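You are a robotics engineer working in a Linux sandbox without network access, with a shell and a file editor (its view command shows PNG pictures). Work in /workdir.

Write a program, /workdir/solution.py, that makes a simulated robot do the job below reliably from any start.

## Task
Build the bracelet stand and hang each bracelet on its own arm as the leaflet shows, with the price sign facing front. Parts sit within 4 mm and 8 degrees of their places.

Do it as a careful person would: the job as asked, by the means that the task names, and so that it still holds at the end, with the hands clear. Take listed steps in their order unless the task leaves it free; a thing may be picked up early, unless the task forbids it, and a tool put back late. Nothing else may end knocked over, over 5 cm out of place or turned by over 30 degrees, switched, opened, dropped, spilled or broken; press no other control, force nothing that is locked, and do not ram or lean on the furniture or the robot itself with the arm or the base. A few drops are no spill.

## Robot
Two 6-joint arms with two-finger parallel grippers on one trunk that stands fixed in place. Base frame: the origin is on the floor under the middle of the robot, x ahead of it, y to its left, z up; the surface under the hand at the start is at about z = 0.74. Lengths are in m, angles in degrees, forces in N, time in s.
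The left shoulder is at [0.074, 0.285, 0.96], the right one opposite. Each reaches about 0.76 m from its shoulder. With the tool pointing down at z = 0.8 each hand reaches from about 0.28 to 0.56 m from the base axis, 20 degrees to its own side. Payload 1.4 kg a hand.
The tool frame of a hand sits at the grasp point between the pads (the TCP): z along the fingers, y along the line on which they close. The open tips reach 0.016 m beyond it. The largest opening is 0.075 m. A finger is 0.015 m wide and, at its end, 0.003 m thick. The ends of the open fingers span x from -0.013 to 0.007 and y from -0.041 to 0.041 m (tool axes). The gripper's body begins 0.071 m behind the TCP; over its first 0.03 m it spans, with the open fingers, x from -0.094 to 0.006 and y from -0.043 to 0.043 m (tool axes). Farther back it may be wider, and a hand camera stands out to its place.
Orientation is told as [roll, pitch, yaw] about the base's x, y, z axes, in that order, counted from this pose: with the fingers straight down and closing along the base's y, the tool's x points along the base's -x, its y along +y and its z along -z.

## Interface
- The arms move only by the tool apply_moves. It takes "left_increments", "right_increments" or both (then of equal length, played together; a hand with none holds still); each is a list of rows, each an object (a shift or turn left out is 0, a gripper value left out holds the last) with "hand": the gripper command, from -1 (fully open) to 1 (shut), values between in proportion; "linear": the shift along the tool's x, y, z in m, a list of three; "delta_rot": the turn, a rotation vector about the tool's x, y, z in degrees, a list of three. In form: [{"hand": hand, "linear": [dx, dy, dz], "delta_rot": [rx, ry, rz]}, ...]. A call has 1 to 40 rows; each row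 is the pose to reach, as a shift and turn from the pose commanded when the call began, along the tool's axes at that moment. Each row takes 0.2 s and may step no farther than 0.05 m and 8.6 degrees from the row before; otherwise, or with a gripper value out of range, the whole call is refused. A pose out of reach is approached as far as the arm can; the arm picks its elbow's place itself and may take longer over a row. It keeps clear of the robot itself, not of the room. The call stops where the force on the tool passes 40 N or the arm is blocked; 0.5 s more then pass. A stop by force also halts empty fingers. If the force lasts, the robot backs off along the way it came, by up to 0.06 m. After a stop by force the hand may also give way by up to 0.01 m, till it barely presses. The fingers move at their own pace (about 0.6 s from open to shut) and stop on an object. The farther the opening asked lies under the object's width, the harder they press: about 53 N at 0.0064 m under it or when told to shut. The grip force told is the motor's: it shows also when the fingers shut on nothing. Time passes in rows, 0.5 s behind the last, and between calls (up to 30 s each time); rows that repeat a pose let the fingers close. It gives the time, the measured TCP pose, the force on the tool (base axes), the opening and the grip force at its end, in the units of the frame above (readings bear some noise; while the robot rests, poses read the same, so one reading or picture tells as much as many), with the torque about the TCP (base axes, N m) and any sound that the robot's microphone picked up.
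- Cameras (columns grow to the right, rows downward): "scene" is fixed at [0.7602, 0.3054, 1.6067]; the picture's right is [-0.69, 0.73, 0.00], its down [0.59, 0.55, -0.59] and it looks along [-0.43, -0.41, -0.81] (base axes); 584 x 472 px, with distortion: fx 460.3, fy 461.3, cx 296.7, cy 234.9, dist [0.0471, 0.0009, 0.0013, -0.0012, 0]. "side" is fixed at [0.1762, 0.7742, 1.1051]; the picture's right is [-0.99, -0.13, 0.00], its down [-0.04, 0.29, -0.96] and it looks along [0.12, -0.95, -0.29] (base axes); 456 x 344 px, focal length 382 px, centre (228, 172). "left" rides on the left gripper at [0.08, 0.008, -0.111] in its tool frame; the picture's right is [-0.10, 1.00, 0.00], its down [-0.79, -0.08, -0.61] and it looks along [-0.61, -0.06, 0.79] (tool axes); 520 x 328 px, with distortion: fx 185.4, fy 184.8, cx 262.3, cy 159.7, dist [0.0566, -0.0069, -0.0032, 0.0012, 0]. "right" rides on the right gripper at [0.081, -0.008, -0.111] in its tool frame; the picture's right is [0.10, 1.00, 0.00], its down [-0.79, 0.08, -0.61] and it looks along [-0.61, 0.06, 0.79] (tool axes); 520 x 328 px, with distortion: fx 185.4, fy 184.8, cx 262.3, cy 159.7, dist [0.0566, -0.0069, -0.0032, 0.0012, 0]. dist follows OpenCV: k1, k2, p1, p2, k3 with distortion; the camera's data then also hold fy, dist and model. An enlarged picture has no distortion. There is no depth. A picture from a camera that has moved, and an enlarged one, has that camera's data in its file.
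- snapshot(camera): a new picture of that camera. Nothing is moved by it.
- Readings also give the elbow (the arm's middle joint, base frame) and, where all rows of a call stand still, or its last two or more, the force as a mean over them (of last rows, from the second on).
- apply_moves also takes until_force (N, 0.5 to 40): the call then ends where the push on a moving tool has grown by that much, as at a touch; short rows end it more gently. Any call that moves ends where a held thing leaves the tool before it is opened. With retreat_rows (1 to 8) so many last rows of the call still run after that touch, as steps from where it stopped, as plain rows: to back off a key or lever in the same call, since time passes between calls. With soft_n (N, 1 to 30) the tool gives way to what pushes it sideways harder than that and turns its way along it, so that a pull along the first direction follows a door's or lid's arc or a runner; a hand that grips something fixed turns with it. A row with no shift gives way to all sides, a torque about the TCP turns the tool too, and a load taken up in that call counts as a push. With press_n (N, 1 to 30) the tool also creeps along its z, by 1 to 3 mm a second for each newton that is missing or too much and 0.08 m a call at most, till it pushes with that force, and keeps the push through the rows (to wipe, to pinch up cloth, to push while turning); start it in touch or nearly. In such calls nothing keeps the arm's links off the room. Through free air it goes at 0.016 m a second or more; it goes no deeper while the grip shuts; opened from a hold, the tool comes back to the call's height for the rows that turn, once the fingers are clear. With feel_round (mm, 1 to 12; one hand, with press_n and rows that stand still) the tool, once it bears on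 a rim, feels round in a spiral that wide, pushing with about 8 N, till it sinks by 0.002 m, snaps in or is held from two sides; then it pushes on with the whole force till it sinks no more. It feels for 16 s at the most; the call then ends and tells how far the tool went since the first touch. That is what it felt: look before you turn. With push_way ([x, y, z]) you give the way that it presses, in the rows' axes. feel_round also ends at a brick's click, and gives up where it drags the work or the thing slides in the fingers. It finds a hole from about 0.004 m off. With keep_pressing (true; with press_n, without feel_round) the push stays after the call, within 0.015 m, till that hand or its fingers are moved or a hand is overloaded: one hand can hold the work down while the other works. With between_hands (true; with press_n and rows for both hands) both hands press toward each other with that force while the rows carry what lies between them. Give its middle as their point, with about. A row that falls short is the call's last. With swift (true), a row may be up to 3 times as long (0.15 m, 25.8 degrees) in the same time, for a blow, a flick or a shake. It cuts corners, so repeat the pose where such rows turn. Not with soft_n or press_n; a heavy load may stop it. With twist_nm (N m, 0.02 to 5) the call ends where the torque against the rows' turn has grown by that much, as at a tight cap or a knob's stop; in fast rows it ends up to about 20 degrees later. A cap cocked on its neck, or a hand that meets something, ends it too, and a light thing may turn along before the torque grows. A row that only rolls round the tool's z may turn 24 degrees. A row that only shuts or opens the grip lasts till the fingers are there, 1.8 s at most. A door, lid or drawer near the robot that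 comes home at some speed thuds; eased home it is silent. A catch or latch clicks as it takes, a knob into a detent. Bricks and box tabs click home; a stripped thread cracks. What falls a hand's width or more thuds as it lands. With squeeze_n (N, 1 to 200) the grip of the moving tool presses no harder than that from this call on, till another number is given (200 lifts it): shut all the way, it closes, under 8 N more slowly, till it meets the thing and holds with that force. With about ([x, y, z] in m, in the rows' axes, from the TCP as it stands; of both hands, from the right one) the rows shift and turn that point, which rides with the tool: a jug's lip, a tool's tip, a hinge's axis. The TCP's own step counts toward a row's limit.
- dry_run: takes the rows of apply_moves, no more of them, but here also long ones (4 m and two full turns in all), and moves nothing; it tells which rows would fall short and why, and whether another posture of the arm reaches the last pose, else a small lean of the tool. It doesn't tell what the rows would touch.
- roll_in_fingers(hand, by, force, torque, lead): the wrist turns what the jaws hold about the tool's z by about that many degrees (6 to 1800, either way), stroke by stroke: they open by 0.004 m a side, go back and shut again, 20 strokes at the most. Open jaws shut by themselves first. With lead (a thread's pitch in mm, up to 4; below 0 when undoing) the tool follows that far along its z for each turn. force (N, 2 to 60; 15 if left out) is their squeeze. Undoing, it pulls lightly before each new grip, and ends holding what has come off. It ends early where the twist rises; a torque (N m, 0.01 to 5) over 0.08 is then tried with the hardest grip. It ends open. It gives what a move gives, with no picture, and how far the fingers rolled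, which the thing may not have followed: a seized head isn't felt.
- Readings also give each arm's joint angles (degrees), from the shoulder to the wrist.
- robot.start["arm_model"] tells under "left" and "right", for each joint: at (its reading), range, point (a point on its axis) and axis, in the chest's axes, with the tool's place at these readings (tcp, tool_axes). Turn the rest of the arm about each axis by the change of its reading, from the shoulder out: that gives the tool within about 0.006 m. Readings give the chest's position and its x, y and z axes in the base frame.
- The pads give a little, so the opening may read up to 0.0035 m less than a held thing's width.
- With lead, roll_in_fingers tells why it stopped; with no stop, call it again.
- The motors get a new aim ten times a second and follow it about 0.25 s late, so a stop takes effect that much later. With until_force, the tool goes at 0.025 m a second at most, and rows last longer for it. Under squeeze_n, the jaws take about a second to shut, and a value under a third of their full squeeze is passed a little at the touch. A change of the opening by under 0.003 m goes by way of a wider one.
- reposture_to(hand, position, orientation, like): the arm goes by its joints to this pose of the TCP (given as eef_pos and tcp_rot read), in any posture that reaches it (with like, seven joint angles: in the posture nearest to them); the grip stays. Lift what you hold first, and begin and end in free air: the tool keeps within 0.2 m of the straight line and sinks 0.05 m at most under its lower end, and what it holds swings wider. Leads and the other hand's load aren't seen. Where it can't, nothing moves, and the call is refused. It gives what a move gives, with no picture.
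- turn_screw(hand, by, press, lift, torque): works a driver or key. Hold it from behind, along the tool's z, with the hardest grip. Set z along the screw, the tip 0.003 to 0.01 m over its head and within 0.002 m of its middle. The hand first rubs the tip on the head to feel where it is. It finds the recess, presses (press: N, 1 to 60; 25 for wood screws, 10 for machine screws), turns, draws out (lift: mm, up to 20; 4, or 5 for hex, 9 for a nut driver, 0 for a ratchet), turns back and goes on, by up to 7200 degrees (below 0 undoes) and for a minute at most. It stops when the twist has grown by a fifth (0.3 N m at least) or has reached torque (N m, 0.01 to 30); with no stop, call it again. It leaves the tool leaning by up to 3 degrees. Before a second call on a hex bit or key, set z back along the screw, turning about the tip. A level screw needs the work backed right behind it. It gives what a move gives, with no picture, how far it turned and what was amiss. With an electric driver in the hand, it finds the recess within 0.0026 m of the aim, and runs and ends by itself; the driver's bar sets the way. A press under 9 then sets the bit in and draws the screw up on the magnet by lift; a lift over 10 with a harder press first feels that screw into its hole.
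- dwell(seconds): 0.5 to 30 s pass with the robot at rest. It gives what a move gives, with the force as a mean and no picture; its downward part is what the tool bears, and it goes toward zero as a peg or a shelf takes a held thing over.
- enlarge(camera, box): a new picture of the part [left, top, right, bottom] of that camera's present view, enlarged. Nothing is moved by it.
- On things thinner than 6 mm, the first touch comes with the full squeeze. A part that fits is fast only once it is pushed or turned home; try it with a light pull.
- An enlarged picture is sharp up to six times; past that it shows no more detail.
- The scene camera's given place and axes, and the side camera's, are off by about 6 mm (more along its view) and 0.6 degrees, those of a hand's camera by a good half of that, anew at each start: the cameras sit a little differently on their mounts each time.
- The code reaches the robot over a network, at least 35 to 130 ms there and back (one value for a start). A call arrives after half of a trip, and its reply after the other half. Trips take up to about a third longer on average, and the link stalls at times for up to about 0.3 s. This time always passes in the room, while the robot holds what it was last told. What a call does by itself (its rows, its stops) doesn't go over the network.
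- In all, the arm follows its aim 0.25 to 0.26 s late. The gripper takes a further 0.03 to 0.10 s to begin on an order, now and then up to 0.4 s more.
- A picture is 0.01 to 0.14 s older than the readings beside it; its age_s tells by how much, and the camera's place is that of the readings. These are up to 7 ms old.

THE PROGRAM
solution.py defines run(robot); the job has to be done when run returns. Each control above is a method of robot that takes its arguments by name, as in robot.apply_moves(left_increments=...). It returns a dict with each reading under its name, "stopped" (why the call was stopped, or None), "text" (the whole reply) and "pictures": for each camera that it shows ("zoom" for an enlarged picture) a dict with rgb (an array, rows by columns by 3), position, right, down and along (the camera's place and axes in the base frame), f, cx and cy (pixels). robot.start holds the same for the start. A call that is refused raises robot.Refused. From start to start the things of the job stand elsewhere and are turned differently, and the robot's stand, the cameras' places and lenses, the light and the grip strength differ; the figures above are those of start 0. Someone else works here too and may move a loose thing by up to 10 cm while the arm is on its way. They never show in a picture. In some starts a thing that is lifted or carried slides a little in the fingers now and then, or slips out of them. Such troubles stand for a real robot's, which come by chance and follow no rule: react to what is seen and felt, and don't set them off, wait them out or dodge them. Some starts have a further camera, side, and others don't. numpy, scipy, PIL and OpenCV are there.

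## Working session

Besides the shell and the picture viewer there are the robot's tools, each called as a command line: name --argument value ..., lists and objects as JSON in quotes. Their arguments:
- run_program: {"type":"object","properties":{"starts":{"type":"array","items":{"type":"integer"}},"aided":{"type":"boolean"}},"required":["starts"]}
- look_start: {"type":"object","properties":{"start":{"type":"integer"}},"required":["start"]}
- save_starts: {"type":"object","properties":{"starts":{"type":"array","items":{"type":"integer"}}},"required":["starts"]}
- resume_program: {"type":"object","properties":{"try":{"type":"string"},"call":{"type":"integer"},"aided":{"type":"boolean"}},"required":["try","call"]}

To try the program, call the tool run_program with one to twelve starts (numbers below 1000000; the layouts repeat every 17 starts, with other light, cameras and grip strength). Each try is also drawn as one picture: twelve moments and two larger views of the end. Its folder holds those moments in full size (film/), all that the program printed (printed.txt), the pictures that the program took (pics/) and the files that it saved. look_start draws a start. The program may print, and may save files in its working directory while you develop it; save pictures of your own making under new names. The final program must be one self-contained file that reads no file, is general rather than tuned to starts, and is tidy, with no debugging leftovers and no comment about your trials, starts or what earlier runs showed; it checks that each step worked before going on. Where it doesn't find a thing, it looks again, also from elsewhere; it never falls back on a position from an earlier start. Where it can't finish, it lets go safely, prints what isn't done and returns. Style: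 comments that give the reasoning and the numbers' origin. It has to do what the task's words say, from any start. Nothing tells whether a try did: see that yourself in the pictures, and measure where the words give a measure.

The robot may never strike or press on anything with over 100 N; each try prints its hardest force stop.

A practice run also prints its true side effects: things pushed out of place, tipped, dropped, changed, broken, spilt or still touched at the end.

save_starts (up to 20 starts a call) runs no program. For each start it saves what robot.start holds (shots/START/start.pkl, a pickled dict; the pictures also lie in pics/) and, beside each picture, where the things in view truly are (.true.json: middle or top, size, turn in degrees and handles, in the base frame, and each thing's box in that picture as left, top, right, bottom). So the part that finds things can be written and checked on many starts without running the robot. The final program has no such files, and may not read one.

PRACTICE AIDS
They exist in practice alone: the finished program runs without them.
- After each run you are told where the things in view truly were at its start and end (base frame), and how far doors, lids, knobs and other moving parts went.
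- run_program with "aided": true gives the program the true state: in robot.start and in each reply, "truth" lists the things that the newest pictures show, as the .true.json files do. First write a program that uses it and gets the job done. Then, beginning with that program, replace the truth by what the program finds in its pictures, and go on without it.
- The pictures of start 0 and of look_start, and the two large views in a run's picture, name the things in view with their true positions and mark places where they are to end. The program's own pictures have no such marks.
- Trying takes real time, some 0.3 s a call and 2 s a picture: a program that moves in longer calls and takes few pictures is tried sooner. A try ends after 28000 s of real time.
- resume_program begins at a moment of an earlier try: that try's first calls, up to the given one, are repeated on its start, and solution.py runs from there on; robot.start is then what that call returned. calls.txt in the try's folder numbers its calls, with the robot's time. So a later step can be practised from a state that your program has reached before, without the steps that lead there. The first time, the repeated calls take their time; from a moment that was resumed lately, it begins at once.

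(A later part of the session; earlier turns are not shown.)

```bash
cd /workdir; cat src/c_world.py
```

```text
# ------------------------------------------------------------------------------------ what is where

class Node:
    """A pose that the filter estimates, relative to a parent node or to the robot's base."""

    def __init__(self, world, local, covariance, parent=None):
        self.world, self.local, self.parent = world, local, parent
        self.index = world.enter(self, covariance)

    @property
    def pose(self):
        return self.local if self.parent is None else self.parent.pose @ self.local

    def jacobian(self):
        """How the state's errors move this node, as a twist in the base frame."""
        J = self.world.zeros() if self.parent is None else self.parent.jacobian()
        J[:, self.index] += adjoint(self.pose)
        return J

    def correct(self, step):
        self.local = self.local @ from_twist(step[self.index])

    def loosen(self, covariance):
        self.world.P[self.index, self.index] += covariance

    def attach(self, parent):
        """Lets the node ride on another parent from now on, keeping all that is known of its pose."""
        pose, J = self.pose, self.jacobian()
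        if parent is not None:
            J -= parent.jacobian()
        self.world.replace(self.index, adjoint(inv(pose)) @ J)
        self.parent, self.local = parent, pose if parent is None else inv(parent.pose) @ pose

    def reframe(self, turn):
        """Counts the pose in a frame so turned, which a symmetric shape allows."""
        J = self.world.zeros()
        J[:, self.index] = adjoint(inv(turn))
        self.world.replace(self.index, J)
        self.local = self.local @ turn

    def put(self, local, covariance, parent=None):
        """Forgets the pose and starts anew from this one."""
        self.world.replace(self.index, self.world.zeros())
        self.parent, self.local = parent, local
        self.loosen(covariance)

    def relative(self, other):
        """Jacobian of this node's pose against another's, in this node's axes."""
        return adjoint(inv(self.pose)) @ (self.jacobian() - other.jacobian())


class Body(Node):
    """A thing of the scene. give is the covariance of the shift that a nudge or a slip might cause."""

    def __init__(self, world, kind, local=at(z=-1)):
        super().__init__(world, local, spread(0, 0))
        self.kind, self.shape, self.give = kind, SHAPES[kind], spread(0, 0)
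        world.bodies.append(self)

    @property
    def root(self):
        return self.parent.root if isinstance(self.parent, Body) else self

    def reframe(self, turn):
        super().reframe(turn)
        self.give = adjoint(inv(turn)) @ self.give @ adjoint(inv(turn)).T

    def put(self, local, covariance, parent=None):
        super().put(local, covariance, parent)
        self.give = covariance


class Fingertip:
    """A finger as a thing to be seen: matching it ties the hand's camera to the pads."""
    shape, kind = SHAPES["fingertip"], "fingertip"

    def __init__(self, arm, sign):
        self.arm, self.sign = arm, sign

    @property
    def pose(self):
        return self.arm.pose @ np.diag([1.0, self.sign, 1, 1]) @ at(y=self.arm.opening / 2)

    def relative(self, other):
        mirror = np.diag([1.0, self.sign, 1, self.sign, 1, self.sign])
        frame = self.arm.pose @ at(y=self.sign * self.arm.opening / 2)
        return mirror @ adjoint(inv(frame)) @ (self.arm.jacobian() - other.jacobian())


class Arm:
    """An arm as the filter sees it: true joint = reading + constant bias + wander - backlash."""
    # Standard deviations and backlash in degrees, from pictures of a fixed thing in many postures.
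    BIAS = np.array([0.7, 1.3, 1.0, 2.0, 1.5, 2.5])
    WANDER = np.array([0.2, 0.25, 0.25, 0.35, 0.3, 0.25])
    BACKLASH = np.array([0.15, 0.04, 0.06, 0.17, 0.16, 0.18])

    def __init__(self, world, name, reading):
        self.world, self.name, self.side = world, name, SIDES[name]
        self.bias, self.wander, self.heading = np.zeros(6), np.zeros(6), np.zeros(6)
        self.index = world.enter(self, np.diag(np.radians(np.r_[self.BIAS, self.WANDER]) ** 2))
        self.wander_index = slice(self.index.start + 6, self.index.stop)
        self.q = inverse(self.side, self.read_pose(reading))
        self.seen_q, self.seen_heading = self.q, np.full(6, 3.0)
        self.read(reading)
        self.held = None

    def read_pose(self, reading):
        roll, pitch, yaw = reading[self.name + "_tcp_rot"]
        return at(*reading[self.name + "_eef_pos"]) @ rz(yaw) @ ry(pitch) @ rx(roll) @ DOWN

    def read(self, reading):
        q = inverse(self.side, self.read_pose(reading))
        if not np.isnan(q).any():
            self.follow(q)
        self.opening = reading[self.name + "_grip_width"]
        self.grip_force = reading[self.name + "_grip_force"]
        self.wrench = np.r_[reading[self.name + "_wrist_force"], reading[self.name + "_moment"]]
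        self.pose = forward(self.side, self.angles)

    def follow(self, q):
        self.heading = np.clip(self.heading + (q - self.q) / 0.17, -1, 1)
        self.q = q

    @property
    def error(self):
        return self.bias + self.wander - self.BACKLASH * self.heading

    def age(self):
        """Forgets as much of the wander as the arm's travel since the last picture warrants."""
        keep = np.exp(-0.5 * (norm(self.q - self.seen_q) / 30) ** 2)
        fresh = self.WANDER ** 2 * (1 - keep ** 2) + (0.3 * self.BACKLASH * (self.heading - self.seen_heading)) ** 2
        P, i = self.world.P, self.wander_index
        P[i] *= keep
        P[:, i] *= keep
        P[i, i] += np.diag(fresh + 0.004 ** 2) * np.radians(1) ** 2
        self.wander = self.wander * keep
        self.seen_q, self.seen_heading = self.q, self.heading
        self.pose = forward(self.side, self.angles)

    def loosen(self, share):
        self.world.P[self.wander_index, self.wander_index] += np.diag(np.radians(self.WANDER) ** 2) * share

    def jacobian(self):
        J = self.world.zeros()
        J[:, self.index] = np.tile(jacobian(self.side, self.angles), 2)
        return J

    def correct(self, step):
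        step = np.degrees(step[self.index])
        self.bias, self.wander = self.bias + step[:6], self.wander + step[6:]
        self.pose = forward(self.side, self.angles)

    @property
    def angles(self):
        return self.q + self.error

    def balls(self):
        return arm_balls(self.side, self.angles, self.opening)


def camera_pose(picture):
    T = at(*picture["position"])
    u, _, v = np.linalg.svd(np.array([picture["right"], picture["down"], picture["along"]]).T)
    T[:3, :3] = u @ v
    return T


class World:
    """The Kalman filter over all nodes."""
    SIZE = 480

    def __init__(self, robot):
        self.robot, start = robot, robot.start
        self.P, self.owners = np.zeros((self.SIZE, self.SIZE)), [None] * self.SIZE
        self.bodies, self.views = [], []
        self.arms = [Hand(self, name, start) for name in SIDES]
        self.cameras, self.lenses = {}, start["pictures"]
        # The mounts' errors are those that the robot's description gives, largest along the view.
        for name, arm in zip((*SIDES, "scene"), (*self.arms, None)):
            picture = start["pictures"][name]
            self.cameras[name] = (
                Node(self, camera_pose(picture), spread([0.006, 0.006, 0.012], 0.6)) if arm is None else
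                Node(self, inv(arm.read_pose(start)) @ camera_pose(picture), spread([0.003, 0.003, 0.005], 0.4), arm))

    def call(self, control, **arguments):
        reply = getattr(self.robot, control)(**arguments)
        for arm in self.arms:
            if arm.name + "_eef_pos" in reply:
                arm.read(reply)
        return reply

    def zeros(self):
        return np.zeros((6, self.SIZE))

    def enter(self, owner, covariance):
        n = len(covariance)
        first = next(i for i in range(0, self.SIZE, 6) if not any(self.owners[i:i + n]))
        index = slice(first, first + n)
        self.owners[index] = [owner] * n
        self.P[index, index] = covariance
        return index

    def remove(self, node):
        for body in self.bodies:
            if body.parent is node:
                body.attach(node.parent)
        for group in (self.bodies, self.views):
            if node in group:
                group.remove(node)
        self.replace(node.index, self.zeros())
        self.owners[node.index] = [None] * 6

    def replace(self, index, J):
        """Makes the errors at index equal to J times the present errors."""
        rows = J @ self.P
        self.P[index], self.P[:, index] = rows, rows.T
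        self.P[index, index] = rows @ J.T

    def update(self, A, S, solution, H):
        """Takes in a fit of the quantities A @ state, which had the prior S and gained the information H."""
        PA = self.P @ A.T
        step = PA @ np.linalg.solve(S, solution)
        self.P -= PA @ np.linalg.solve(np.eye(len(S)) + H @ S, H) @ PA.T
        self.P = (self.P + self.P.T) / 2
        for owner in dict.fromkeys(self.owners):
            if owner is not None:
                owner.correct(step)

    def constrain(self, node, other, local, covariance):
        """Takes in that a node has about this pose in the frame of another."""
        A = node.relative(other)
        S, H = A @ self.P @ A.T + 1e-14 * np.eye(6), np.linalg.inv(covariance)
        miss = to_twist(inv(node.pose) @ other.pose @ local)
        self.update(A, S, S @ np.linalg.solve(S + covariance, miss), H)

    def snapshot(self):
        return self.P.copy(), [(owner, dict(vars(owner))) for owner in dict.fromkeys(self.owners) if owner]

    def restore(self, snapshot):
        self.P = snapshot[0].copy()
        for owner, state in snapshot[1]:
            vars(owner).update(state)

    def doubt(self, node, other):
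        """Covariance of a node's pose against another's."""
        A = node.relative(other)
        return A @ self.P @ A.T


# ------------------------------------------------------------------------------------------ pictures

class View(Node):
    """An undistorted picture. Taken off its camera, it stays in the filter and serves for things found later."""

    def __init__(self, world, name, picture):
        for arm in world.arms:
            arm.age()
        camera = world.cameras[name]
        super().__init__(world, EYE, spread(0.0001, 0.015), camera)
        self.name, self.matched = name, {}
        self.rgb, self.f = np.ascontiguousarray(picture["rgb"]), picture["f"]
        self.centre = np.array([picture["cx"], picture["cy"]])
        self.size = np.array(self.rgb.shape[1::-1])
        # The arms as they stood, in the camera's frame; another arm's place is known less well.
        to_camera, self.blinds, balls = inv(self.pose), [], []
        for arm in world.arms:
            own = camera.parent is arm
            self.blinds += [(SHAPES["finger"], to_camera @ Fingertip(arm, sign).pose, 0.0012 if own else 0.003)
                            for sign in (1, -1)] + [(SHAPES["palm"], to_camera @ arm.pose, 0.003)]
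            if not own:
                balls.append(np.c_[apply(to_camera, arm.balls()), RADII][:PALM.start + 7])
        self.blinds.append((SHAPES["trunk"], to_camera, 0.006))
        self.balls = np.vstack(balls)
        world.views.append(self)

    def pixels(self, points):
        return points[..., :2] / np.maximum(points[..., 2:], 1e-3) * self.f + self.centre

    def shows(self, points, things, robot=True):
        """Whether points in the camera's frame are in the picture, with no (shape, pose, grow) before them."""
        u = self.pixels(points)
        index = np.flatnonzero((points[:, 2] > 0.02) & (u > 3).all(1) & (u < self.size - 4).all(1))
        if robot:
            index = index[~behind_balls(points[index], np.zeros(3), self.balls[:, :3], self.balls[:, 3])]
        for shape, T, grow in things + self.blinds * robot:
            back = inv(T)
            index = index[~shape.hides(apply(back, points[index]), back[:3, 3], grow)]
        shown = np.zeros(len(points), bool)
        shown[index] = True
        return shown

    def trace(self, shape, T, things, robot=True):
        """Points 4 pixels apart on a shape's visible edges: in its frame, in the picture, and their normals."""
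        edges = shape.outline(inv(T)[:3, 3])
        seen = apply(T, edges)
        depths = np.maximum(seen[:, :2, 2], 0.03).prod(1)
        lengths = norm(np.cross(seen[:, 0], seen[:, 1]), axis=1) / depths * self.f / 4
        ends = np.cumsum(lengths)
        marks = np.arange(0.5, ends[-1])
        i = np.searchsorted(ends, marks)
        points = edges[i, 1] + ((ends[i] - marks) / lengths[i])[:, None] * (edges[i, 0] - edges[i, 1])
        shown = self.shows(apply(T, points), things + [(shape, T, -2e-4)], robot)
        points, i = points[shown], i[shown]
        u = self.pixels(apply(T, points))
        along = self.pixels(apply(T, points + 1e-3 * (edges[i, 1] - edges[i, 0]))) - u
        normals = along[:, ::-1] * [-1, 1] / (norm(along, axis=1)[:, None] + 1e-12)
        outward = (normals * (u - self.pixels(seen[i, 2]))).sum(1, keepdims=True) > 0
        return points, u, np.where(outward, normals, -normals)

    def edges_near(self, u, normals, reach, dark):
        """Offsets and weights of the five strongest edges along each normal; if dark, only out of black."""
        steps = np.arange(-reach - 2, reach + 2.1, 0.5)
        across = u[:, None] + steps[:, None] * normals[:, None]
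        along = (normals[:, ::-1] * [-1, 1])[:, None]
        profile = sum(cv2.remap(self.rgb, (across + k * along).astype(np.float32), None, cv2.INTER_LINEAR,
                                borderMode=cv2.BORDER_REPLICATE).astype(np.float32) for k in (-1.3, 0, 1.3))
        profile = np.log(profile / 3 + 20)
        slope = 2 * gaussian_filter1d(profile, 1.4, axis=1, order=1, mode="nearest")
        g = norm(slope, axis=2)
        if dark:
            g *= (slope.sum(2) > 0) & (np.roll(profile[..., 0], 6, 1) < np.log(125))
        peaks = np.where((g[:, 1:-1] > g[:, :-2]) & (g[:, 1:-1] >= g[:, 2:]), g[:, 1:-1], 0)
        rows, i = np.arange(len(g))[:, None], np.argsort(-peaks, 1)[:, :5]
        a, b, c = g[rows, i], g[rows, i + 1], g[rows, i + 2]
        strength = peaks[rows, i] ** 2
        # Wood grain and noise stay under some 5 % a pixel.
        return steps[i + 1] + 0.25 * np.clip((a - c) / (a - 2 * b + c - 1e-9), -2, 2), strength / (strength + 0.06 ** 2)

    @cached_property
    def clear(self):
        """Mask of the pixels that the robot leaves free, and the table's points under every third pixel."""
        u = np.stack(np.meshgrid(*[np.arange(1, n, 3) for n in self.size]), -1)
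        rays = np.c_[(u.reshape(-1, 2) - self.centre) / self.f, np.ones(u.size // 2)]
        points = rays * np.clip((TABLE - self.pose[2, 3]) / np.minimum(rays @ self.pose[2, :3], -1e-3), 0, 2)[:, None]
        return self.shows(points, []).reshape(u.shape[:2]), apply(self.pose, points).reshape(*u.shape[:2], 3)

    @cached_property
    def paints(self):
        """For each paint, how likely each pixel shows it (0 to 255)."""
        free, ground = self.clear
        levels = np.log(cv2.GaussianBlur(self.rgb, (0, 0), 0.6).astype(np.float32) + 8)
        # Most of the work area is bare table, whose colour tells the exposure and the cast.
        work = free & (abs(ground[..., 0] - 0.5) < 0.19) & (abs(ground[..., 1] + 0.05) < 0.6)
        sample = levels[1::3, 1::3][work if work.sum() > 50 else free]
        redness = sample[:, 0] - sample[:, 1]
        yellow = (redness < 0.33) & (sample[:, 1] - sample[:, 2] > 0.17) & (sample[:, 1] > np.median(sample[:, 1]) - 0.1)
        levels -= np.median(sample[yellow] if yellow.sum() > 20 else sample, 0)
        light, red, blue = levels.mean(2), levels[..., 0] - levels[..., 1], levels[..., 2] - levels[..., 1]
        odds = {}
        for paint, l, r, b, r_slope, b_slope, *sigmas in PAINTS:
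            sl, sr, sb = (1.25 * x + 0.006 for x in sigmas)
            d = light - l
            far = (d / sl) ** 2 + ((red - r - r_slope * d) / sr) ** 2 + ((blue - b - b_slope * d) / sb) ** 2
            odds[paint] = odds.get(paint, 0) + (1 + far / 5) ** -4 / (sl * sr * sb)
        total = sum(odds.values()) + 0.3
        return {paint: (255 * p / total).astype(np.uint8) for paint, p in odds.items()}

    def covers(self, body):
        """Mask of the pixels that a body covers, a little widened."""
        mask = np.zeros(self.rgb.shape[:2], np.uint8)
        for piece in (p for solid in body.shape.solids for p in solid.pieces):
            corners = apply(inv(self.pose) @ body.pose, piece)
            if corners[:, 2].min() > 0.02:
                cv2.fillConvexPoly(mask, cv2.convexHull(self.pixels(corners).round().astype(np.int32)), 1)
        return cv2.dilate(mask, np.ones((5, 5), np.uint8)) > 0


# Colours against the table's, as logarithms, measured under many lights: brightness, red over green,
# blue over green, how the last two change with brightness, and the three standard deviations.
PAINTS = [("table", 0.00, 0.00, 0.00, -0.12, 0.20, 0.11, 0.02, 0.04),
          ("wood", -0.84, 0.30, -0.22, -0.18, 0.34, 0.32, 0.04, 0.07),
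          ("wood", -0.38, 0.23, -0.05, -0.18, 0.35, 0.17, 0.03, 0.05),
          ("linen", 0.12, -0.08, 0.20, -0.14, 0.19, 0.18, 0.02, 0.03),
          ("tray", -0.44, 0.11, -0.03, -0.17, 0.29, 0.28, 0.03, 0.07),
          ("dark", -0.72, 0.09, 0.14, -0.17, 0.40, 0.25, 0.03, 0.06),
          ("pink", -0.30, 0.32, 0.38, -0.16, 0.21, 0.28, 0.06, 0.11),
          ("orange", -0.65, 0.33, -0.59, -0.16, 0.52, 0.32, 0.05, 0.21),
          ("green", -0.73, -0.59, -0.26, -0.03, 0.34, 0.27, 0.20, 0.07),
          ("blue", -0.73, -0.30, 0.94, -0.16, -0.04, 0.30, 0.12, 0.16),
          ("red", -0.87, 0.78, 0.09, -0.39, 0.31, 0.34, 0.19, 0.12),
          ("black", -1.25, 0.01, 0.17, -0.14, 0.14, 0.40, 0.07, 0.15)]


class Match:
    """Fits the poses of some bodies to the edges in one view, within what the filter allows.

    Each body has seven unknowns: its twist against the camera, and by how many pixels its outline is
    too wide. The last keeps blur and rounded corners from being read as a change of distance.
    support is the share of each outline that lies on an edge, length its number of points. weakest is
    that share among the points that tell of one motion, for the worst motion: a post that has slid along
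    itself still has most of its outline on edges, but not its ends.
    """

    def __init__(self, view, bodies, tries=1, enough=0.85):
        world = view.world
        self.view, self.bodies = view, bodies
        to_camera = inv(view.pose)
        self.poses = [to_camera @ b.pose for b in bodies]
        self.others = [(b.shape, to_camera @ b.pose, 0.0015) for b in world.bodies if b not in bodies]
        self.A = np.vstack([np.vstack([b.relative(view), np.zeros(world.SIZE)]) for b in bodies])
        # No shape is true to better than some 0.1 mm (a finger's slopes to some degrees), and no picture
        # to better than a part of a pixel.
        noise = []
        for body, T in zip(bodies, self.poses):
            pixel = norm(T[:3, 3]) / view.f
            shift = 1e-4 + 0.3 * pixel
            tilt = 0.04 if isinstance(body, Fingertip) else shift / body.shape.radius
            noise += [shift] * 3 + [tilt] * 3 + [0.3 + 1.2e-4 / pixel]
        self.S = self.A @ world.P @ self.A.T + np.diag(noise) ** 2
        self.prior = np.linalg.inv(self.S)
        best = None
        # A fit from afar may catch on the wrong edges, so a poor one is tried again from other guesses.
        for attempt in range(tries):
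            self.x = np.linalg.cholesky(self.S) @ RANDOM.normal(size=len(self.S)) * (attempt > 0)
            self.support, self.weakest, self.length = np.zeros((3, len(bodies)))
            self.blur = 0
            for narrow in (0.5 if attempt else 1, 0.25, 0):
                self.sweep(narrow)
            merit = self.score - 0.003 * self.x @ self.prior @ self.x
            if best is None or merit > best[0]:
                best = merit, self.x, self.H, self.support, self.weakest, self.length
            if best[0] > enough or self.blur < 1.5:
                break
        _, self.x, self.H, self.support, self.weakest, self.length = best

    @property
    def quality(self):
        return 0.6 * self.support + 0.4 * self.weakest

    @property
    def score(self):
        return self.quality @ self.length / (self.length.sum() + 4)

    def moved(self, k):
        return self.poses[k] @ from_twist(self.x[7 * k:7 * k + 6])

    def slopes(self, T, points, normals):
        """Pixels of the points, and how a twist and a widening move them along their normals."""
        c = apply(T, points)
        g = (np.c_[normals, -(normals * c[:, :2]).sum(1) / c[:, 2]] * self.view.f / c[:, 2:]) @ T[:3, :3]
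        return self.view.pixels(c), np.c_[g, np.cross(points, g), np.ones(len(g))]

    def sweep(self, narrow):
        """Finds the edges near the present outlines and settles on them, from coarse to fine."""
        view, found = self.view, {}
        things = [(b.shape, self.moved(k), -2e-4) for k, b in enumerate(self.bodies)]
        for k, body in enumerate(self.bodies):
            T, block, tip = things[k][1], slice(7 * k, 7 * k + 7), isinstance(body, Fingertip)
            points, u, normals = view.trace(body.shape, T, self.others + things[:k] + things[k + 1:], not tip)
            keep = points[:, 2] > -0.012 if tip else np.ones(len(points), bool)
            self.length[k], self.support[k], self.weakest[k] = keep.sum(), 0, 0
            if keep.sum() >= 8:
                points, u, normals = points[keep], u[keep], normals[keep]
                J = self.slopes(T, points, normals)[1]
                sigma = np.clip(narrow * np.sqrt(((J @ self.S[block, block]) * J).sum(1).mean()), 1.0, 14)
                found[k] = (points, u, normals, sigma, *view.edges_near(u, normals, int(2.5 * sigma) + 1, tip))
                self.blur = max(self.blur, sigma)
        for share in np.linspace(1, 0, 6):
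            self.H, pull = 0 * self.S, np.zeros(len(self.S))
            for k, (points, u, normals, sigma, offsets, weights) in found.items():
                block, width = slice(7 * k, 7 * k + 7), max(0.7, 1.3 * sigma * 0.35 ** (1 - share))
                now, J = self.slopes(self.moved(k), points, normals)
                misses = offsets - (((now - u) * normals).sum(1) + self.x[7 * k + 6])[:, None]
                w = weights * np.exp(-0.5 * (misses / width) ** 2)
                total = w.sum(1)
                trust = total / (total + 0.3)
                if not share:
                    self.rate(k, J[:, :6], trust > 0.35)
                # Neighbouring points err alike, so each counts as less sharp than it is.
                Jw = J.T * trust / (1.5 * width) ** 2
                self.H[block, block], pull[block] = Jw @ J, Jw @ ((w * misses).sum(1) / (total + 1e-9))
            self.x = self.x + np.linalg.solve(self.H + self.prior, pull - self.prior @ self.x)

    def rate(self, k, J, on):
        # Two points' worth of trust is given to every motion, so that one which barely shows doesn't count.
        scale = self.view.f / norm(apply(self.poses[k], [self.bodies[k].shape.middle]))
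        floor = 2 * np.diag(np.repeat([scale, scale * self.bodies[k].shape.radius], 3) ** 2)
        self.support[k] = on.mean()
        self.weakest[k] = eigh(J[on].T @ J[on] + floor, J.T @ J + floor, eigvals_only=True)[0]

    def commit(self):
        self.view.world.update(self.A, self.S, self.x, self.H)
        self.view.matched = {**self.view.matched, **dict(zip(self.bodies, zip(self.support, self.weakest, self.length)))}
```

```bash
cd /workdir; cat src/d_finding.py src/e_moving.py src/f_looking.py
```

```text
# ------------------------------------------------------------------------------------- finding things

GRID = 0.004
WORK_AREA = (0.12, 0.96, -0.76, 0.64)
FIXTURES = ("leaflet", "carton")


class Evidence:
    """How well some views agree that a place holds a paint that no known thing accounts for."""

    def __init__(self, views, area, without=None):
        self.xs, self.ys = np.arange(*area[:2], GRID), np.arange(*area[2:], GRID)
        self.views, self.layers, self.images = views, {}, {}
        self.slim = without is not None and without.shape.draw is not None
        self.covers = [[(b, v.covers(b)) for b in v.world.bodies if b is not without] for v in views]

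    def image(self, k, paint):
        """Two channels: the paint's likelihood times the pixel's weight, and that weight."""
        if (k, paint) not in self.images:
            view = self.views[k]
            p = view.paints[paint]
            weight = cv2.resize(view.clear[0].astype(np.uint8) * 255, None, fx=3, fy=3, interpolation=cv2.INTER_NEAREST)
            weight = np.pad(weight, (0, 2))[:p.shape[0], :p.shape[1]]
            for body, mask in self.covers[k]:
                alike = any(s.paint == paint for s in body.shape.solids)
                weight[mask] = 0 if alike else np.minimum(weight[mask], p[mask])
            self.images[k, paint] = np.dstack([cv2.multiply(p, weight, scale=1 / 255), weight])
        return self.images[k, paint]

    def layer(self, paint, z):
        z = round(z / 0.005) * 0.005
        if (paint, z) not in self.layers:
            total = np.zeros((len(self.ys), len(self.xs), 2), np.float32)
            cells = np.array([[GRID, 0, self.xs[0]], [0, GRID, self.ys[0]], [0, 0, z], [0, 0, 1]])
            for k, view in enumerate(self.views):
                to_camera = inv(view.pose)[:3] @ cells
                lens = np.array([[view.f, 0, view.centre[0]], [0, view.f, view.centre[1]], [0, 0, 1]])
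                seen = cv2.warpPerspective(self.image(k, paint), lens @ to_camera, total.shape[1::-1],
                                           flags=cv2.INTER_LINEAR | cv2.WARP_INVERSE_MAP)
                depth = to_camera[2, 0] * np.arange(len(self.xs)) + to_camera[2, 1] * np.arange(len(self.ys))[:, None]
                total += seen * (depth + to_camera[2, 2] > 0.03)[..., None]
            layer = total[..., 0] / (total[..., 1] + 180)
            # No part is 5 cm thick, so a broad patch of its colour is wall or floor.
            self.layers[paint, z] = cv2.morphologyEx(layer, cv2.MORPH_TOPHAT, np.ones((13, 13))) if self.slim else layer
        return self.layers[paint, z]

    def score(self, shape, pose):
        places = apply(pose, [p for _, p in shape.spots])
        i = np.clip(np.searchsorted(self.xs, places[:, 0] - GRID / 2), 0, len(self.xs) - 1)
        j = np.clip(np.searchsorted(self.ys, places[:, 1] - GRID / 2), 0, len(self.ys) - 1)
        return np.mean([self.layer(paint, z)[row, column]
                        for (paint, _), z, row, column in zip(shape.spots, places[:, 2], j, i)])

    def candidates(self, shape, rest, count, swing=180):
        """The best (score, pose) for a shape in a resting pose, over all places and headings."""
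        spots = apply(rest, [p for _, p in shape.spots])
        pad = int(abs(spots[:, :2]).max() * 1.5 / GRID) + 1
        layers = [np.pad(self.layer(paint, z), pad) for (paint, _), z in zip(shape.spots, spots[:, 2])]
        rows, columns = len(self.ys), len(self.xs)
        best, heading = np.zeros((rows, columns)), np.zeros((rows, columns))
        for yaw in np.arange(-swing, swing, np.clip(2 * GRID / shape.radius * 57, 4, 12) // 2 * 2):
            steps = pad + np.round(apply(rz(yaw), spots)[:, :2] / GRID).astype(int)
            score = sum(layer[j:j + rows, i:i + columns] for layer, (i, j) in zip(layers, steps)) / len(layers)
            heading[score > best] = yaw
            best = np.maximum(best, score)
        peaks = np.argwhere((best == maximum_filter(best, max(7, int(shape.radius / GRID / 3)))) & (best > 0.15))
        found = [(best[j, i], at(self.xs[i], self.ys[j]) @ rz(heading[j, i]) @ rest) for j, i in peaks]
        return sorted(found, key=lambda c: -c[0])[:count]


def resting(pose, shift, degrees, rock=0.2):
    """Covariance, in its own axes, of a thing that lies on a level surface."""
    A = adjoint(inv(at(*pose[:3, 3])) @ pose)
    return A.T @ spread([shift, shift, 0.0003], [rock, rock, degrees]) @ A


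def in_sight(view, body):
    """Roughly how many pixels of the body's outline a view could show."""
    spots = apply(inv(view.pose) @ body.pose, [p for _, p in body.shape.spots])
    return view.shows(spots, []).mean() * body.shape.radius * view.f / norm(spots.mean(0))


def confirm(body, views, most=5, tries=4):
    """Fits a body in the views that show it best; gives the share of its outlines that lie on edges."""
    ranked = sorted(((in_sight(v, body), v) for v in views if body not in v.matched), key=lambda r: -r[0])
    found = total = 0
    for size, view in ranked[:most]:
        if size > 3:
            match = Match(view, [body], tries)
            found, total = found + match.support[0] * match.length[0], total + match.length[0]
            if match.support[0] > 0.6:
                match.commit()
    return found / (total + 8)


def best_guess(body, views, guesses, most=4, tries=4):
    """Puts the body at the best of some (colour score, pose, covariance, parent); gives its edge support."""
    world = body.world
    before, best = world.snapshot(), (0, 0, None)
    for colour, *guess in guesses:
        if colour + 1 > best[0]:
            body.put(*guess)
            for view in views:
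                view.matched = {b: m for b, m in view.matched.items() if b is not body}
            support = confirm(body, views, most, tries)
            if colour + support > best[0]:
                best = colour + support, support, world.snapshot()
            world.restore(before)
    if best[2] is not None:
        world.restore(best[2])
    return best[1]


def guesses_for(body, evidence, rests, count=3):
    """Likely places of a body, best first: (colour score, pose, covariance, parent)."""
    kind, shape, guesses = body.kind, body.shape, []
    rack = next((b for b in body.world.bodies if b.kind == "rack"), None)
    for seat in RACK_SEATS.get(kind, ()) if rack else ():
        if all(norm(b.pose[:3, 3] - (rack.pose @ seat)[:3, 3]) > 0.01 for b in body.world.bodies if b is not body):
            # The sign has play in its slot, and the cone may face any way.
            guesses.append((evidence.score(shape, rack.pose @ seat) + 0.15, seat,
                            spread(0.0005, [2.0 if kind == "sign" else 0.4, 0.4, 0.7]), rack))
    if kind in FIXTURES:
        # These face the robot. Their colours are those of the wall and the table, so only edges tell.
        return [(score / 3, pose, spread([0.015, 0.03, 0.0003], [0.2, 0.2, 4]), None)
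                for score, pose in evidence.candidates(shape, rests[0], 10, 16)]
    for rest in rests:
        for score, pose in evidence.candidates(shape, rest, count):
            # Colours alone tell neither an end from the other nor the turn of so slim a thing as a post.
            upright = kind in POSTS and abs(pose[2, 2]) > 0.9
            for yaw in (0, 30, 60) if upright else (0, 180) if kind in ("base", "rack") else (0,):
                turned = at(*apply(pose, [shape.middle])[0]) @ rz(yaw) @ at(*-apply(pose, [shape.middle])[0]) @ pose
                covariance = resting(turned, 0.003 + shape.radius / 16, 12 if upright else 4)
                if kind in BRACELETS:
                    covariance += spread(0.0007, [2, 6, 0])
                guesses.append((score, turned, covariance, None))
    return sorted(guesses, key=lambda g: -g[0])


# --------------------------------------------------------------------------------------------- moving

class Trouble(Exception):
    """A step did not work. The job looks at how things stand and tries again."""


class Balls:
    """Part of an arm as an obstacle for the other."""

    def __init__(self, centres, radii):
        self.centres, self.radii, self.middle = centres, radii, centres.mean(0)
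        self.radius = (norm(centres - self.middle, axis=1) + radii).max()

    def distance(self, points):
        return (cdist(points, self.centres) - self.radii).min(1)

    def hides(self, points, eye, grow):
        return behind_balls(points, eye, self.centres, self.radii + grow)


class Friction:
    """The band of leads (aim minus reading, degrees) in which an arm's joints stand still.

    Its middle and half width follow the gravity moment on each joint; the factors were fitted to some
    hundred small moves. A Kalman filter learns this arm's departures from them and the load's weight.
    """
    MASSES = {1: (0.9, [0, 0, 0.2]), 2: (0.8, [0.18, 0, 0.05]), 6: (1.0, [-0.044, 0, -0.11])}
    SAG = np.array([0, 0.33, 0.41, 0.2, 0, 0])
    HALF, PER_MOMENT = np.array([0.57, 0.26, 0.55, 0.8, 0.76, 0.8]), np.array([0, 1.72, 1.12, 3, 3, 0])
    # N m for each degree of lead.
    STIFFNESS = np.array([1.4, 1.4, 1.4, 0.17, 0.17, 0.17])

    def __init__(self, arm):
        self.arm, self.trim, self.P = arm, np.zeros(13), np.diag([0.08] * 6 + [0.12] * 6 + [0.0]) ** 2

    def load(self, weight):
        self.trim[12], self.P[12], self.P[:, 12] = weight, 0, 0
        self.P[12, 12] = (0.3 * weight) ** 2

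    def lead(self, q, way):
        """The lead under which the joints move this way (0 for rest), and how it depends on the trim."""
        frames, J, held = links(self.arm.side, q), jacobian(self.arm.side, q), self.arm.held

        def moments(T, point):
            return J.T @ np.r_[UP, np.cross(apply(T, [point])[0], UP)]

        gravity = sum(mass * moments(frames[k], point) * (np.arange(6) <= k) for k, (mass, point) in self.MASSES.items())
        load = moments(frames[6] @ held.local, held.shape.middle) if held else np.zeros(6)
        H = np.c_[np.eye(6), np.diag(way), load / self.STIFFNESS]
        return self.SAG * gravity + way * (self.HALF + self.PER_MOMENT * abs(gravity)) + H @ self.trim, H

    def learn(self, q, way, lead, travel):
        """Takes in the leads that a free move ended with."""
        self.P[:12, :12] += np.eye(12) * (0.015 ** 2 + min(0.002 * norm(travel), 0.06) ** 2)
        expected, H = self.lead(q, way)
        # Each command is carried out with some 0.5 mm and 0.13 degrees of noise.
        spill = np.linalg.pinv(adjoint(inv(forward(self.arm.side, q))) @ jacobian(self.arm.side, q), 0.005) * 57.3
        used = way != 0
        H, miss = H[used], (lead - expected)[used]
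        S = H @ self.P @ H.T + (spill @ spread(0.0005, 0.13) @ spill.T + 0.07 ** 2 * np.eye(6))[used][:, used]
        if used.any() and miss @ np.linalg.solve(S, miss) < 30:
            gain = np.linalg.solve(S, H @ self.P).T
            self.trim, self.P = self.trim + gain @ miss, self.P - gain @ H @ self.P


class Hand(Arm):
    """An arm under command. All poses and joint angles given to it are true ones, not readings."""
    # How far the hand moves for each degree of a joint, roughly.
    LEVER = np.radians([0.5, 0.5, 0.45, 0.27, 0.2, 0.12])

    def __init__(self, world, name, reading):
        super().__init__(world, name, reading)
        self.command, self.friction = self.read_pose(reading), Friction(self)

    @property
    def other(self):
        return next(arm for arm in self.world.arms if arm is not self)

    def play(self, poses, grip=None, **options):
        """Commands these poses, a row each, with more rows where a step is over the robot's limits."""
        steps = [self.command]
        for pose in poses:
            last, twist = steps[-1], to_twist(inv(steps[-1]) @ pose)
            n = int(max(norm(twist[:3]) / 0.048, np.degrees(norm(twist[3:])) / 8.3)) + 1
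            steps += [last @ from_twist(twist * i / n) for i in range(1, n + 1)]
        for first in range(1, len(steps), 40):
            twists = [to_twist(inv(self.command) @ pose) for pose in steps[first:first + 40]]
            rows = [{"linear": t[:3].tolist(), "delta_rot": np.degrees(t[3:]).tolist()} for t in twists]
            if grip is not None:
                rows[0]["hand"] = float(np.clip(1 - 2 * grip / FULL_OPEN, -1, 1))
            reply = self.world.call("apply_moves", **{self.name + "_increments": rows}, **options)
            self.command = self.command @ from_twist(twists[-1])
            fault = reply["stopped"] or next((key for key in reply if "out of reach" in key), None)
            if fault:
                self.resume()
                raise Trouble(f"{self.name} arm: {fault}")

    def resume(self):
        """After a stop the command is known no more; it is near where the arm has come to rest."""
        self.command = forward(self.side, self.q + self.friction.lead(self.q, np.zeros(6))[0])

    def grip(self, opening):
        self.play([self.command] * 2, opening)

    def drive(self, path, push=None, grip=None):
        """Takes the joints through path, a row each, with their friction and backlash made up for.

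        A move into touch has push: for each row the wrench (base axes, about the origin) to be exerted.
        """
        path = np.vstack([self.angles, path])
        # Each row aims ahead the way that its joint will go next. A joint with nowhere to go is let be.
        ways = np.zeros(path.shape)
        for k in range(len(path)):
            ahead = np.vstack([path[k + 1:] - path[k], np.zeros(6)])
            moves = abs(ahead) > 0.04
            ways[k] = np.where(moves.any(0), np.sign(ahead[moves.argmax(0), range(6)]), ways[k - 1] * (k > 0))
        readings = path - self.bias - self.wander + self.BACKLASH * np.where(ways, ways, self.heading)
        aims = readings + [self.friction.lead(q, way)[0] for q, way in zip(readings, ways)]
        if push is not None:
            aims[1:] += [jacobian(self.side, q).T @ w / Friction.STIFFNESS for q, w in zip(path[1:], push)]
        start, heading = self.q, self.heading
        # The joints get time to take up the slack and to arrive; then the lead is taken off, lest they creep.
        rest = readings[-1] + self.friction.lead(readings[-1], np.zeros(6))[0]
        easing = np.linspace(aims[-1], rest, 2 if push is None else 2 + int(norm(push[-1][:3]) / 4))
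        self.play(forward(self.side, np.vstack([aims[0], aims, aims[-1], easing])), grip)
        end, self.q, self.heading = self.q, start, heading
        for share, q in zip(np.linspace(0, 1, len(readings))[1:], readings[1:]):
            self.follow(q + share * (end - readings[-1]))
        self.pose = forward(self.side, self.angles)
        if push is None:
            self.friction.learn(end, ways[-1] * (ways[-1] * (readings[-1] - start) > 0.25), aims[-1] - end, end - start)

    def reach(self, poses):
        q = inverse(self.side, poses)
        if (headroom(q) < -2).any():
            raise Trouble(f"{self.name} arm: pose out of reach")
        return q

    def slide(self, *poses, step=0.004, force=None, point=None):
        """Moves straight from pose to pose; if a force is given, a point of the load exerts it by the end."""
        path = self.reach(np.vstack([line(a, b, step) for a, b in zip((self.pose,) + poses, poses)]))
        if force is None:
            return self.drive(path)
        # A force builds up by 2 N a row.
        shares = np.linspace(0, 1, 2 + int(norm(force) / 2))[1:]
        self.drive(np.vstack([path] + [path[-1]] * len(shares)),
                   np.outer(np.r_[np.zeros(len(path)), shares], np.r_[force, np.cross(point, force)]))

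    def obstacles(self, *without):
        """Everything that this arm must not touch. The other arm's links are given 15 mm more."""
        centres = self.other.balls()
        groups = (slice(0, 5), slice(5, PALM.start), PALM, FINGERS)
        return ([(SHAPES["trunk"], EYE)]
                + [(b.shape, b.pose) for b in self.world.bodies if b not in without and b is not self.held]
                + [(Balls(centres[g], RADII[g] + more), EYE) for g, more in zip(groups, (0.015, 0.015, 0.006, 0))])

    def room(self, q, obstacles, opening=None, loaded=True):
        """The least gap that the arm and its load keep in each of these postures."""
        points, radii = arm_balls(self.side, q, self.opening if opening is None else opening), RADII
        room = clearance(points, radii, obstacles)
        if loaded and self.held:
            balls = self.held.shape.balls
            load = apply(forward(self.side, q) @ self.held.local, balls[:, :3])
            own = norm(load[:, :, None] - points[:, None, :PALM.start - 4], axis=3) - radii[:PALM.start - 4]
            room = np.minimum(np.minimum(room, clearance(load, balls[:, 3], obstacles)), own.min((1, 2)) - 0.015)
        return room

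    def between(self, a, b, step=0.008):
        return np.linspace(a, b, int(norm((b - a) * self.LEVER) / step) + 2)

    def route(self, goal, obstacles, opening, margin):
        """Corners of a way to the goal that keeps a margin, or near its ends what these allow; else None."""
        ends = np.array([self.angles, goal])
        hands, spare = forward(self.side, ends), self.room(ends, obstacles, opening) - 0.001

        def free(a, b):
            q = self.between(a, b)
            distance, angle = gap(forward(self.side, q)[:, None], hands)
            need = np.minimum(spare + 12 * margin * (distance + angle / 600), margin).min(1)
            return all((self.room(q[k], obstacles, opening) >= need[k]).all() for k in (slice(0, None, 5), slice(None)))

        def onward(branch):
            pose = forward(self.side, branch[-1])
            size = choice([0.03, 0.08, 0.16])
            shift = size * (RANDOM.normal(0, 0.45, 3) + [0, 0, uniform()] - uniform() * pose[:3, 2])
            q = inverse(self.side, at(*shift) @ pose)
            return q + uniform() ** 2 * 3 * size * (ends.mean(0) - q + RANDOM.normal(0, 25, 6))

        if free(*ends):
            return list(ends)
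        # Two trees grow from the ends, mostly upward and backward, till a straight way joins them.
        trees = [[[ends[0]]], [[ends[1]]]]
        for i in range(500):
            mine, theirs = trees[i % 2], trees[1 - i % 2]
            branch = mine[RANDOM.integers(len(mine))]
            q = onward(branch)
            if headroom(q) > 0 and free(branch[-1], q):
                mine.append(branch + [q])
                nearest = min(theirs, key=lambda b: norm((b[-1] - q) * self.LEVER) * uniform(1, 2))
                if free(q, nearest[-1]):
                    corners = (mine[-1] + nearest[::-1])[::1 - 2 * (i % 2)]
                    way = [0]
                    while way[-1] < len(corners) - 1:
                        way.append(next(k for k in range(len(corners) - 1, way[-1], -1)
                                        if k == way[-1] + 1 or free(corners[way[-1]], corners[k])))
                    return [corners[k] for k in way]
        return None

    def travel(self, pose, grip=None, without=(), short=0.0):
        """Goes to a pose, or to so far short of it, round all obstacles: the nearer they are, the more slowly."""
        goal, obstacles = self.reach(pose), self.obstacles(*without)
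        opening = self.opening if grip is None else grip
        corners = self.route(goal, obstacles, opening, 0.022) or self.route(goal, obstacles, opening, 0.008)
        if corners is None:
            raise Trouble(f"{self.name} arm: no free way")
        q = np.vstack([self.between(a, b, 0.003)[1:] for a, b in zip(corners, corners[1:])])
        q = q[:1 + np.flatnonzero(np.r_[True, gap(forward(self.side, q[1:]), pose)[0] >= short])[-1]]
        steps = norm(np.diff(np.vstack([corners[0], q]), axis=0) * self.LEVER, axis=1)
        gone = np.cumsum(steps)
        pace = np.clip(1.5 * self.room(q, obstacles, opening) - 0.005, 0.005, 0.025 if self.held else 0.04)
        pace = np.minimum(pace, 0.004 + 0.5 * np.minimum(gone, gone[-1] - gone))
        pace = (pace + 0.4 * abs(gone[:, None] - gone)).min(1)
        rows = np.cumsum(steps / pace)
        marks = np.linspace(0, rows[-1], int(rows[-1]) + 2)[1:]
        self.drive(np.array([np.interp(marks, rows, column) for column in q.T]).T, grip=grip)

    def park(self):
        pose = tool(0.2, 0.5 * self.side, 1.05, 50 * self.side, 15)
        if gap(self.pose, pose)[0] > 0.04:
            self.travel(pose)


# -------------------------------------------------------------------------------------------- looking

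def raw_pixels(lens, camera, points):
    """Where points fall in a camera's plain picture, and whether they are within it."""
    c = apply(inv(camera), points)
    flat = c[:, :2] / np.maximum(c[:, 2:], 1e-3)
    k1, k2 = lens.get("dist", (0, 0))[:2]
    r2 = np.minimum((flat ** 2).sum(1, keepdims=True), 3)
    u = flat * (1 + k1 * r2 + k2 * r2 ** 2) * lens["f"] + [lens["cx"], lens["cy"]]
    return u, ((u > 4) & (u < np.array(lens["rgb"].shape[1::-1]) - 5)).all(1)


def unhidden(eye, points, things):
    free = np.ones(len(points), bool)
    for shape, T in things:
        back = inv(T)
        free &= ~shape.hides(apply(back, points), apply(back, [eye])[0], -0.001)
    return free


def share_seen(world, name, points, *without):
    """The share of some points that a camera sees, were it not for the bodies named."""
    camera = world.cameras[name].pose
    things = [(b.shape, b.pose) for b in world.bodies if b not in without]
    things += [(Balls(arm.balls(), RADII), EYE) for arm in world.arms]
    return np.mean(raw_pixels(world.lenses[name], camera, points)[1] & unhidden(camera[:3, 3], points, things))


def picture(world, name, points=None):
    """A new view of all that a camera sees, or an enlarged one of some points."""
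    lens = world.lenses[name]
    size = np.array(lens["rgb"].shape[1::-1])
    low, high = 0 * size, size
    if points is not None:
        u = np.clip(raw_pixels(lens, world.cameras[name].pose, points)[0], 0, size)
        # Enlarging gains detail up to six times.
        span = size * np.clip(((np.ptp(u, axis=0) + 8) / size).max(), 1 / 6, 1)
        low = np.clip((u.max(0) + u.min(0) - span) / 2, 0, size - span)
        high = low + span
    reply = world.call("enlarge", camera=name, box=[int(round(x)) for x in (*low, *high)])
    return View(world, name, reply["pictures"]["zoom"])


def cube(pose, half):
    return apply(pose, np.array(rectangle(2, 2, -1) + rectangle(2, 2, 1)) * half)


def hull_of(body, margin=0.012):
    return cube(body.pose @ at(*body.shape.middle), np.ptp(body.shape.corners, axis=0) / 2 + margin)


def in_hand(local, shift, degrees):
    """Covariance of a held part, in its own axes, from standard deviations in the tool's."""
    A = adjoint(inv(local))
    return A @ spread(shift, degrees) @ A.T


def second_fit(view, body, shifted):
    """Matches a body that fits poorly; if shifted, also as if it, what bears it or the looking arm had moved."""
    world, best = view.world, Match(view, [body], 4)
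    for size in (0.3, 1) * shifted:
        if best.quality[0] < 0.8:
            before, node = world.snapshot(), body
            while isinstance(node, Body):
                node.loosen(node.give * size ** 2)
                node = node.parent
            for arm in {node, view.parent.parent} - {None}:
                arm.loosen(4 * size ** 2)
            match = Match(view, [body], int(20 * size))
            if match.quality[0] > max(best.quality[0] + 0.1, 0.72) and match.length[0] > 0.6 * best.length[0]:
                best = match
            else:
                world.restore(before)
    good = best.support[0] > 0.58 and best.weakest[0] > 0.25
    if good:
        best.commit()
    return bool(good)


def fit(view, bodies, extras=(), shifted=True):
    """Matches bodies, and extras where they fit. Tells for each body: True, False, or None if it is unseen."""
    verdict, together = dict.fromkeys(bodies), [*bodies, *extras]
    while together:
        match = Match(view, together, 4)
        good = [b for b, quality in zip(together, match.quality) if quality > (0.8 if b in bodies else 0.7)]
        verdict.update({b: b in good for b, n in zip(together, match.length) if n >= 16 and b in bodies})
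        if good == together:
            match.commit()
            break
        together = good
    return {b: second_fit(view, b, shifted) if seen is False else seen for b, seen in verdict.items()}


def look(world, name, bodies, points=None, extras=(), shifted=True):
    view = picture(world, name, points)
    verdict = fit(view, bodies, extras, shifted)
    world.remove(view)
    return verdict


def go_and_see(hand, points, *without, across=None, near=0.17):
    """Brings the hand's camera to where it sees the points; if across is given, at right angles to that."""
    world, n, centre = hand.world, 1500, points.mean(0)
    mount = world.cameras[hand.name].local
    # The upper third of the picture is free of the fingers.
    rays = np.c_[uniform(-0.6, 0.6, n), uniform(-0.6, -0.25, n), np.ones(n)]
    ranges = near + uniform(0, 0.25, n)
    spots = apply(mount, rays / norm(rays, axis=1)[:, None] * ranges[:, None])
    poses = tool(*centre, uniform(-180, 180, n), uniform(0, 80, n)) @ rz(uniform(-100, 100, n)) @ at(*-spots.T)
    q, eyes = inverse(hand.side, poses), (poses @ mount)[:, :3, 3]
    costs = 8 * ranges + norm((q - hand.angles) * hand.LEVER, axis=1) + uniform(0, 0.3, n)
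    if across is not None:
        costs += 3 * abs((eyes - centre) / ranges[:, None] @ across)
    order = np.flatnonzero(headroom(q) > 4)
    order = order[np.argsort(costs[order])][:300]
    obstacles = hand.obstacles()
    things = hand.obstacles(*without)
    order = order[hand.room(q[order], obstacles) > 0.025] if len(order) else order
    for i in sorted(order[:80], key=lambda i: costs[i] - 4 * unhidden(eyes[i], points, things).mean())[:3]:
        try:
            hand.travel(poses[i])
            return True
        except Trouble:
            pass
    return False
```

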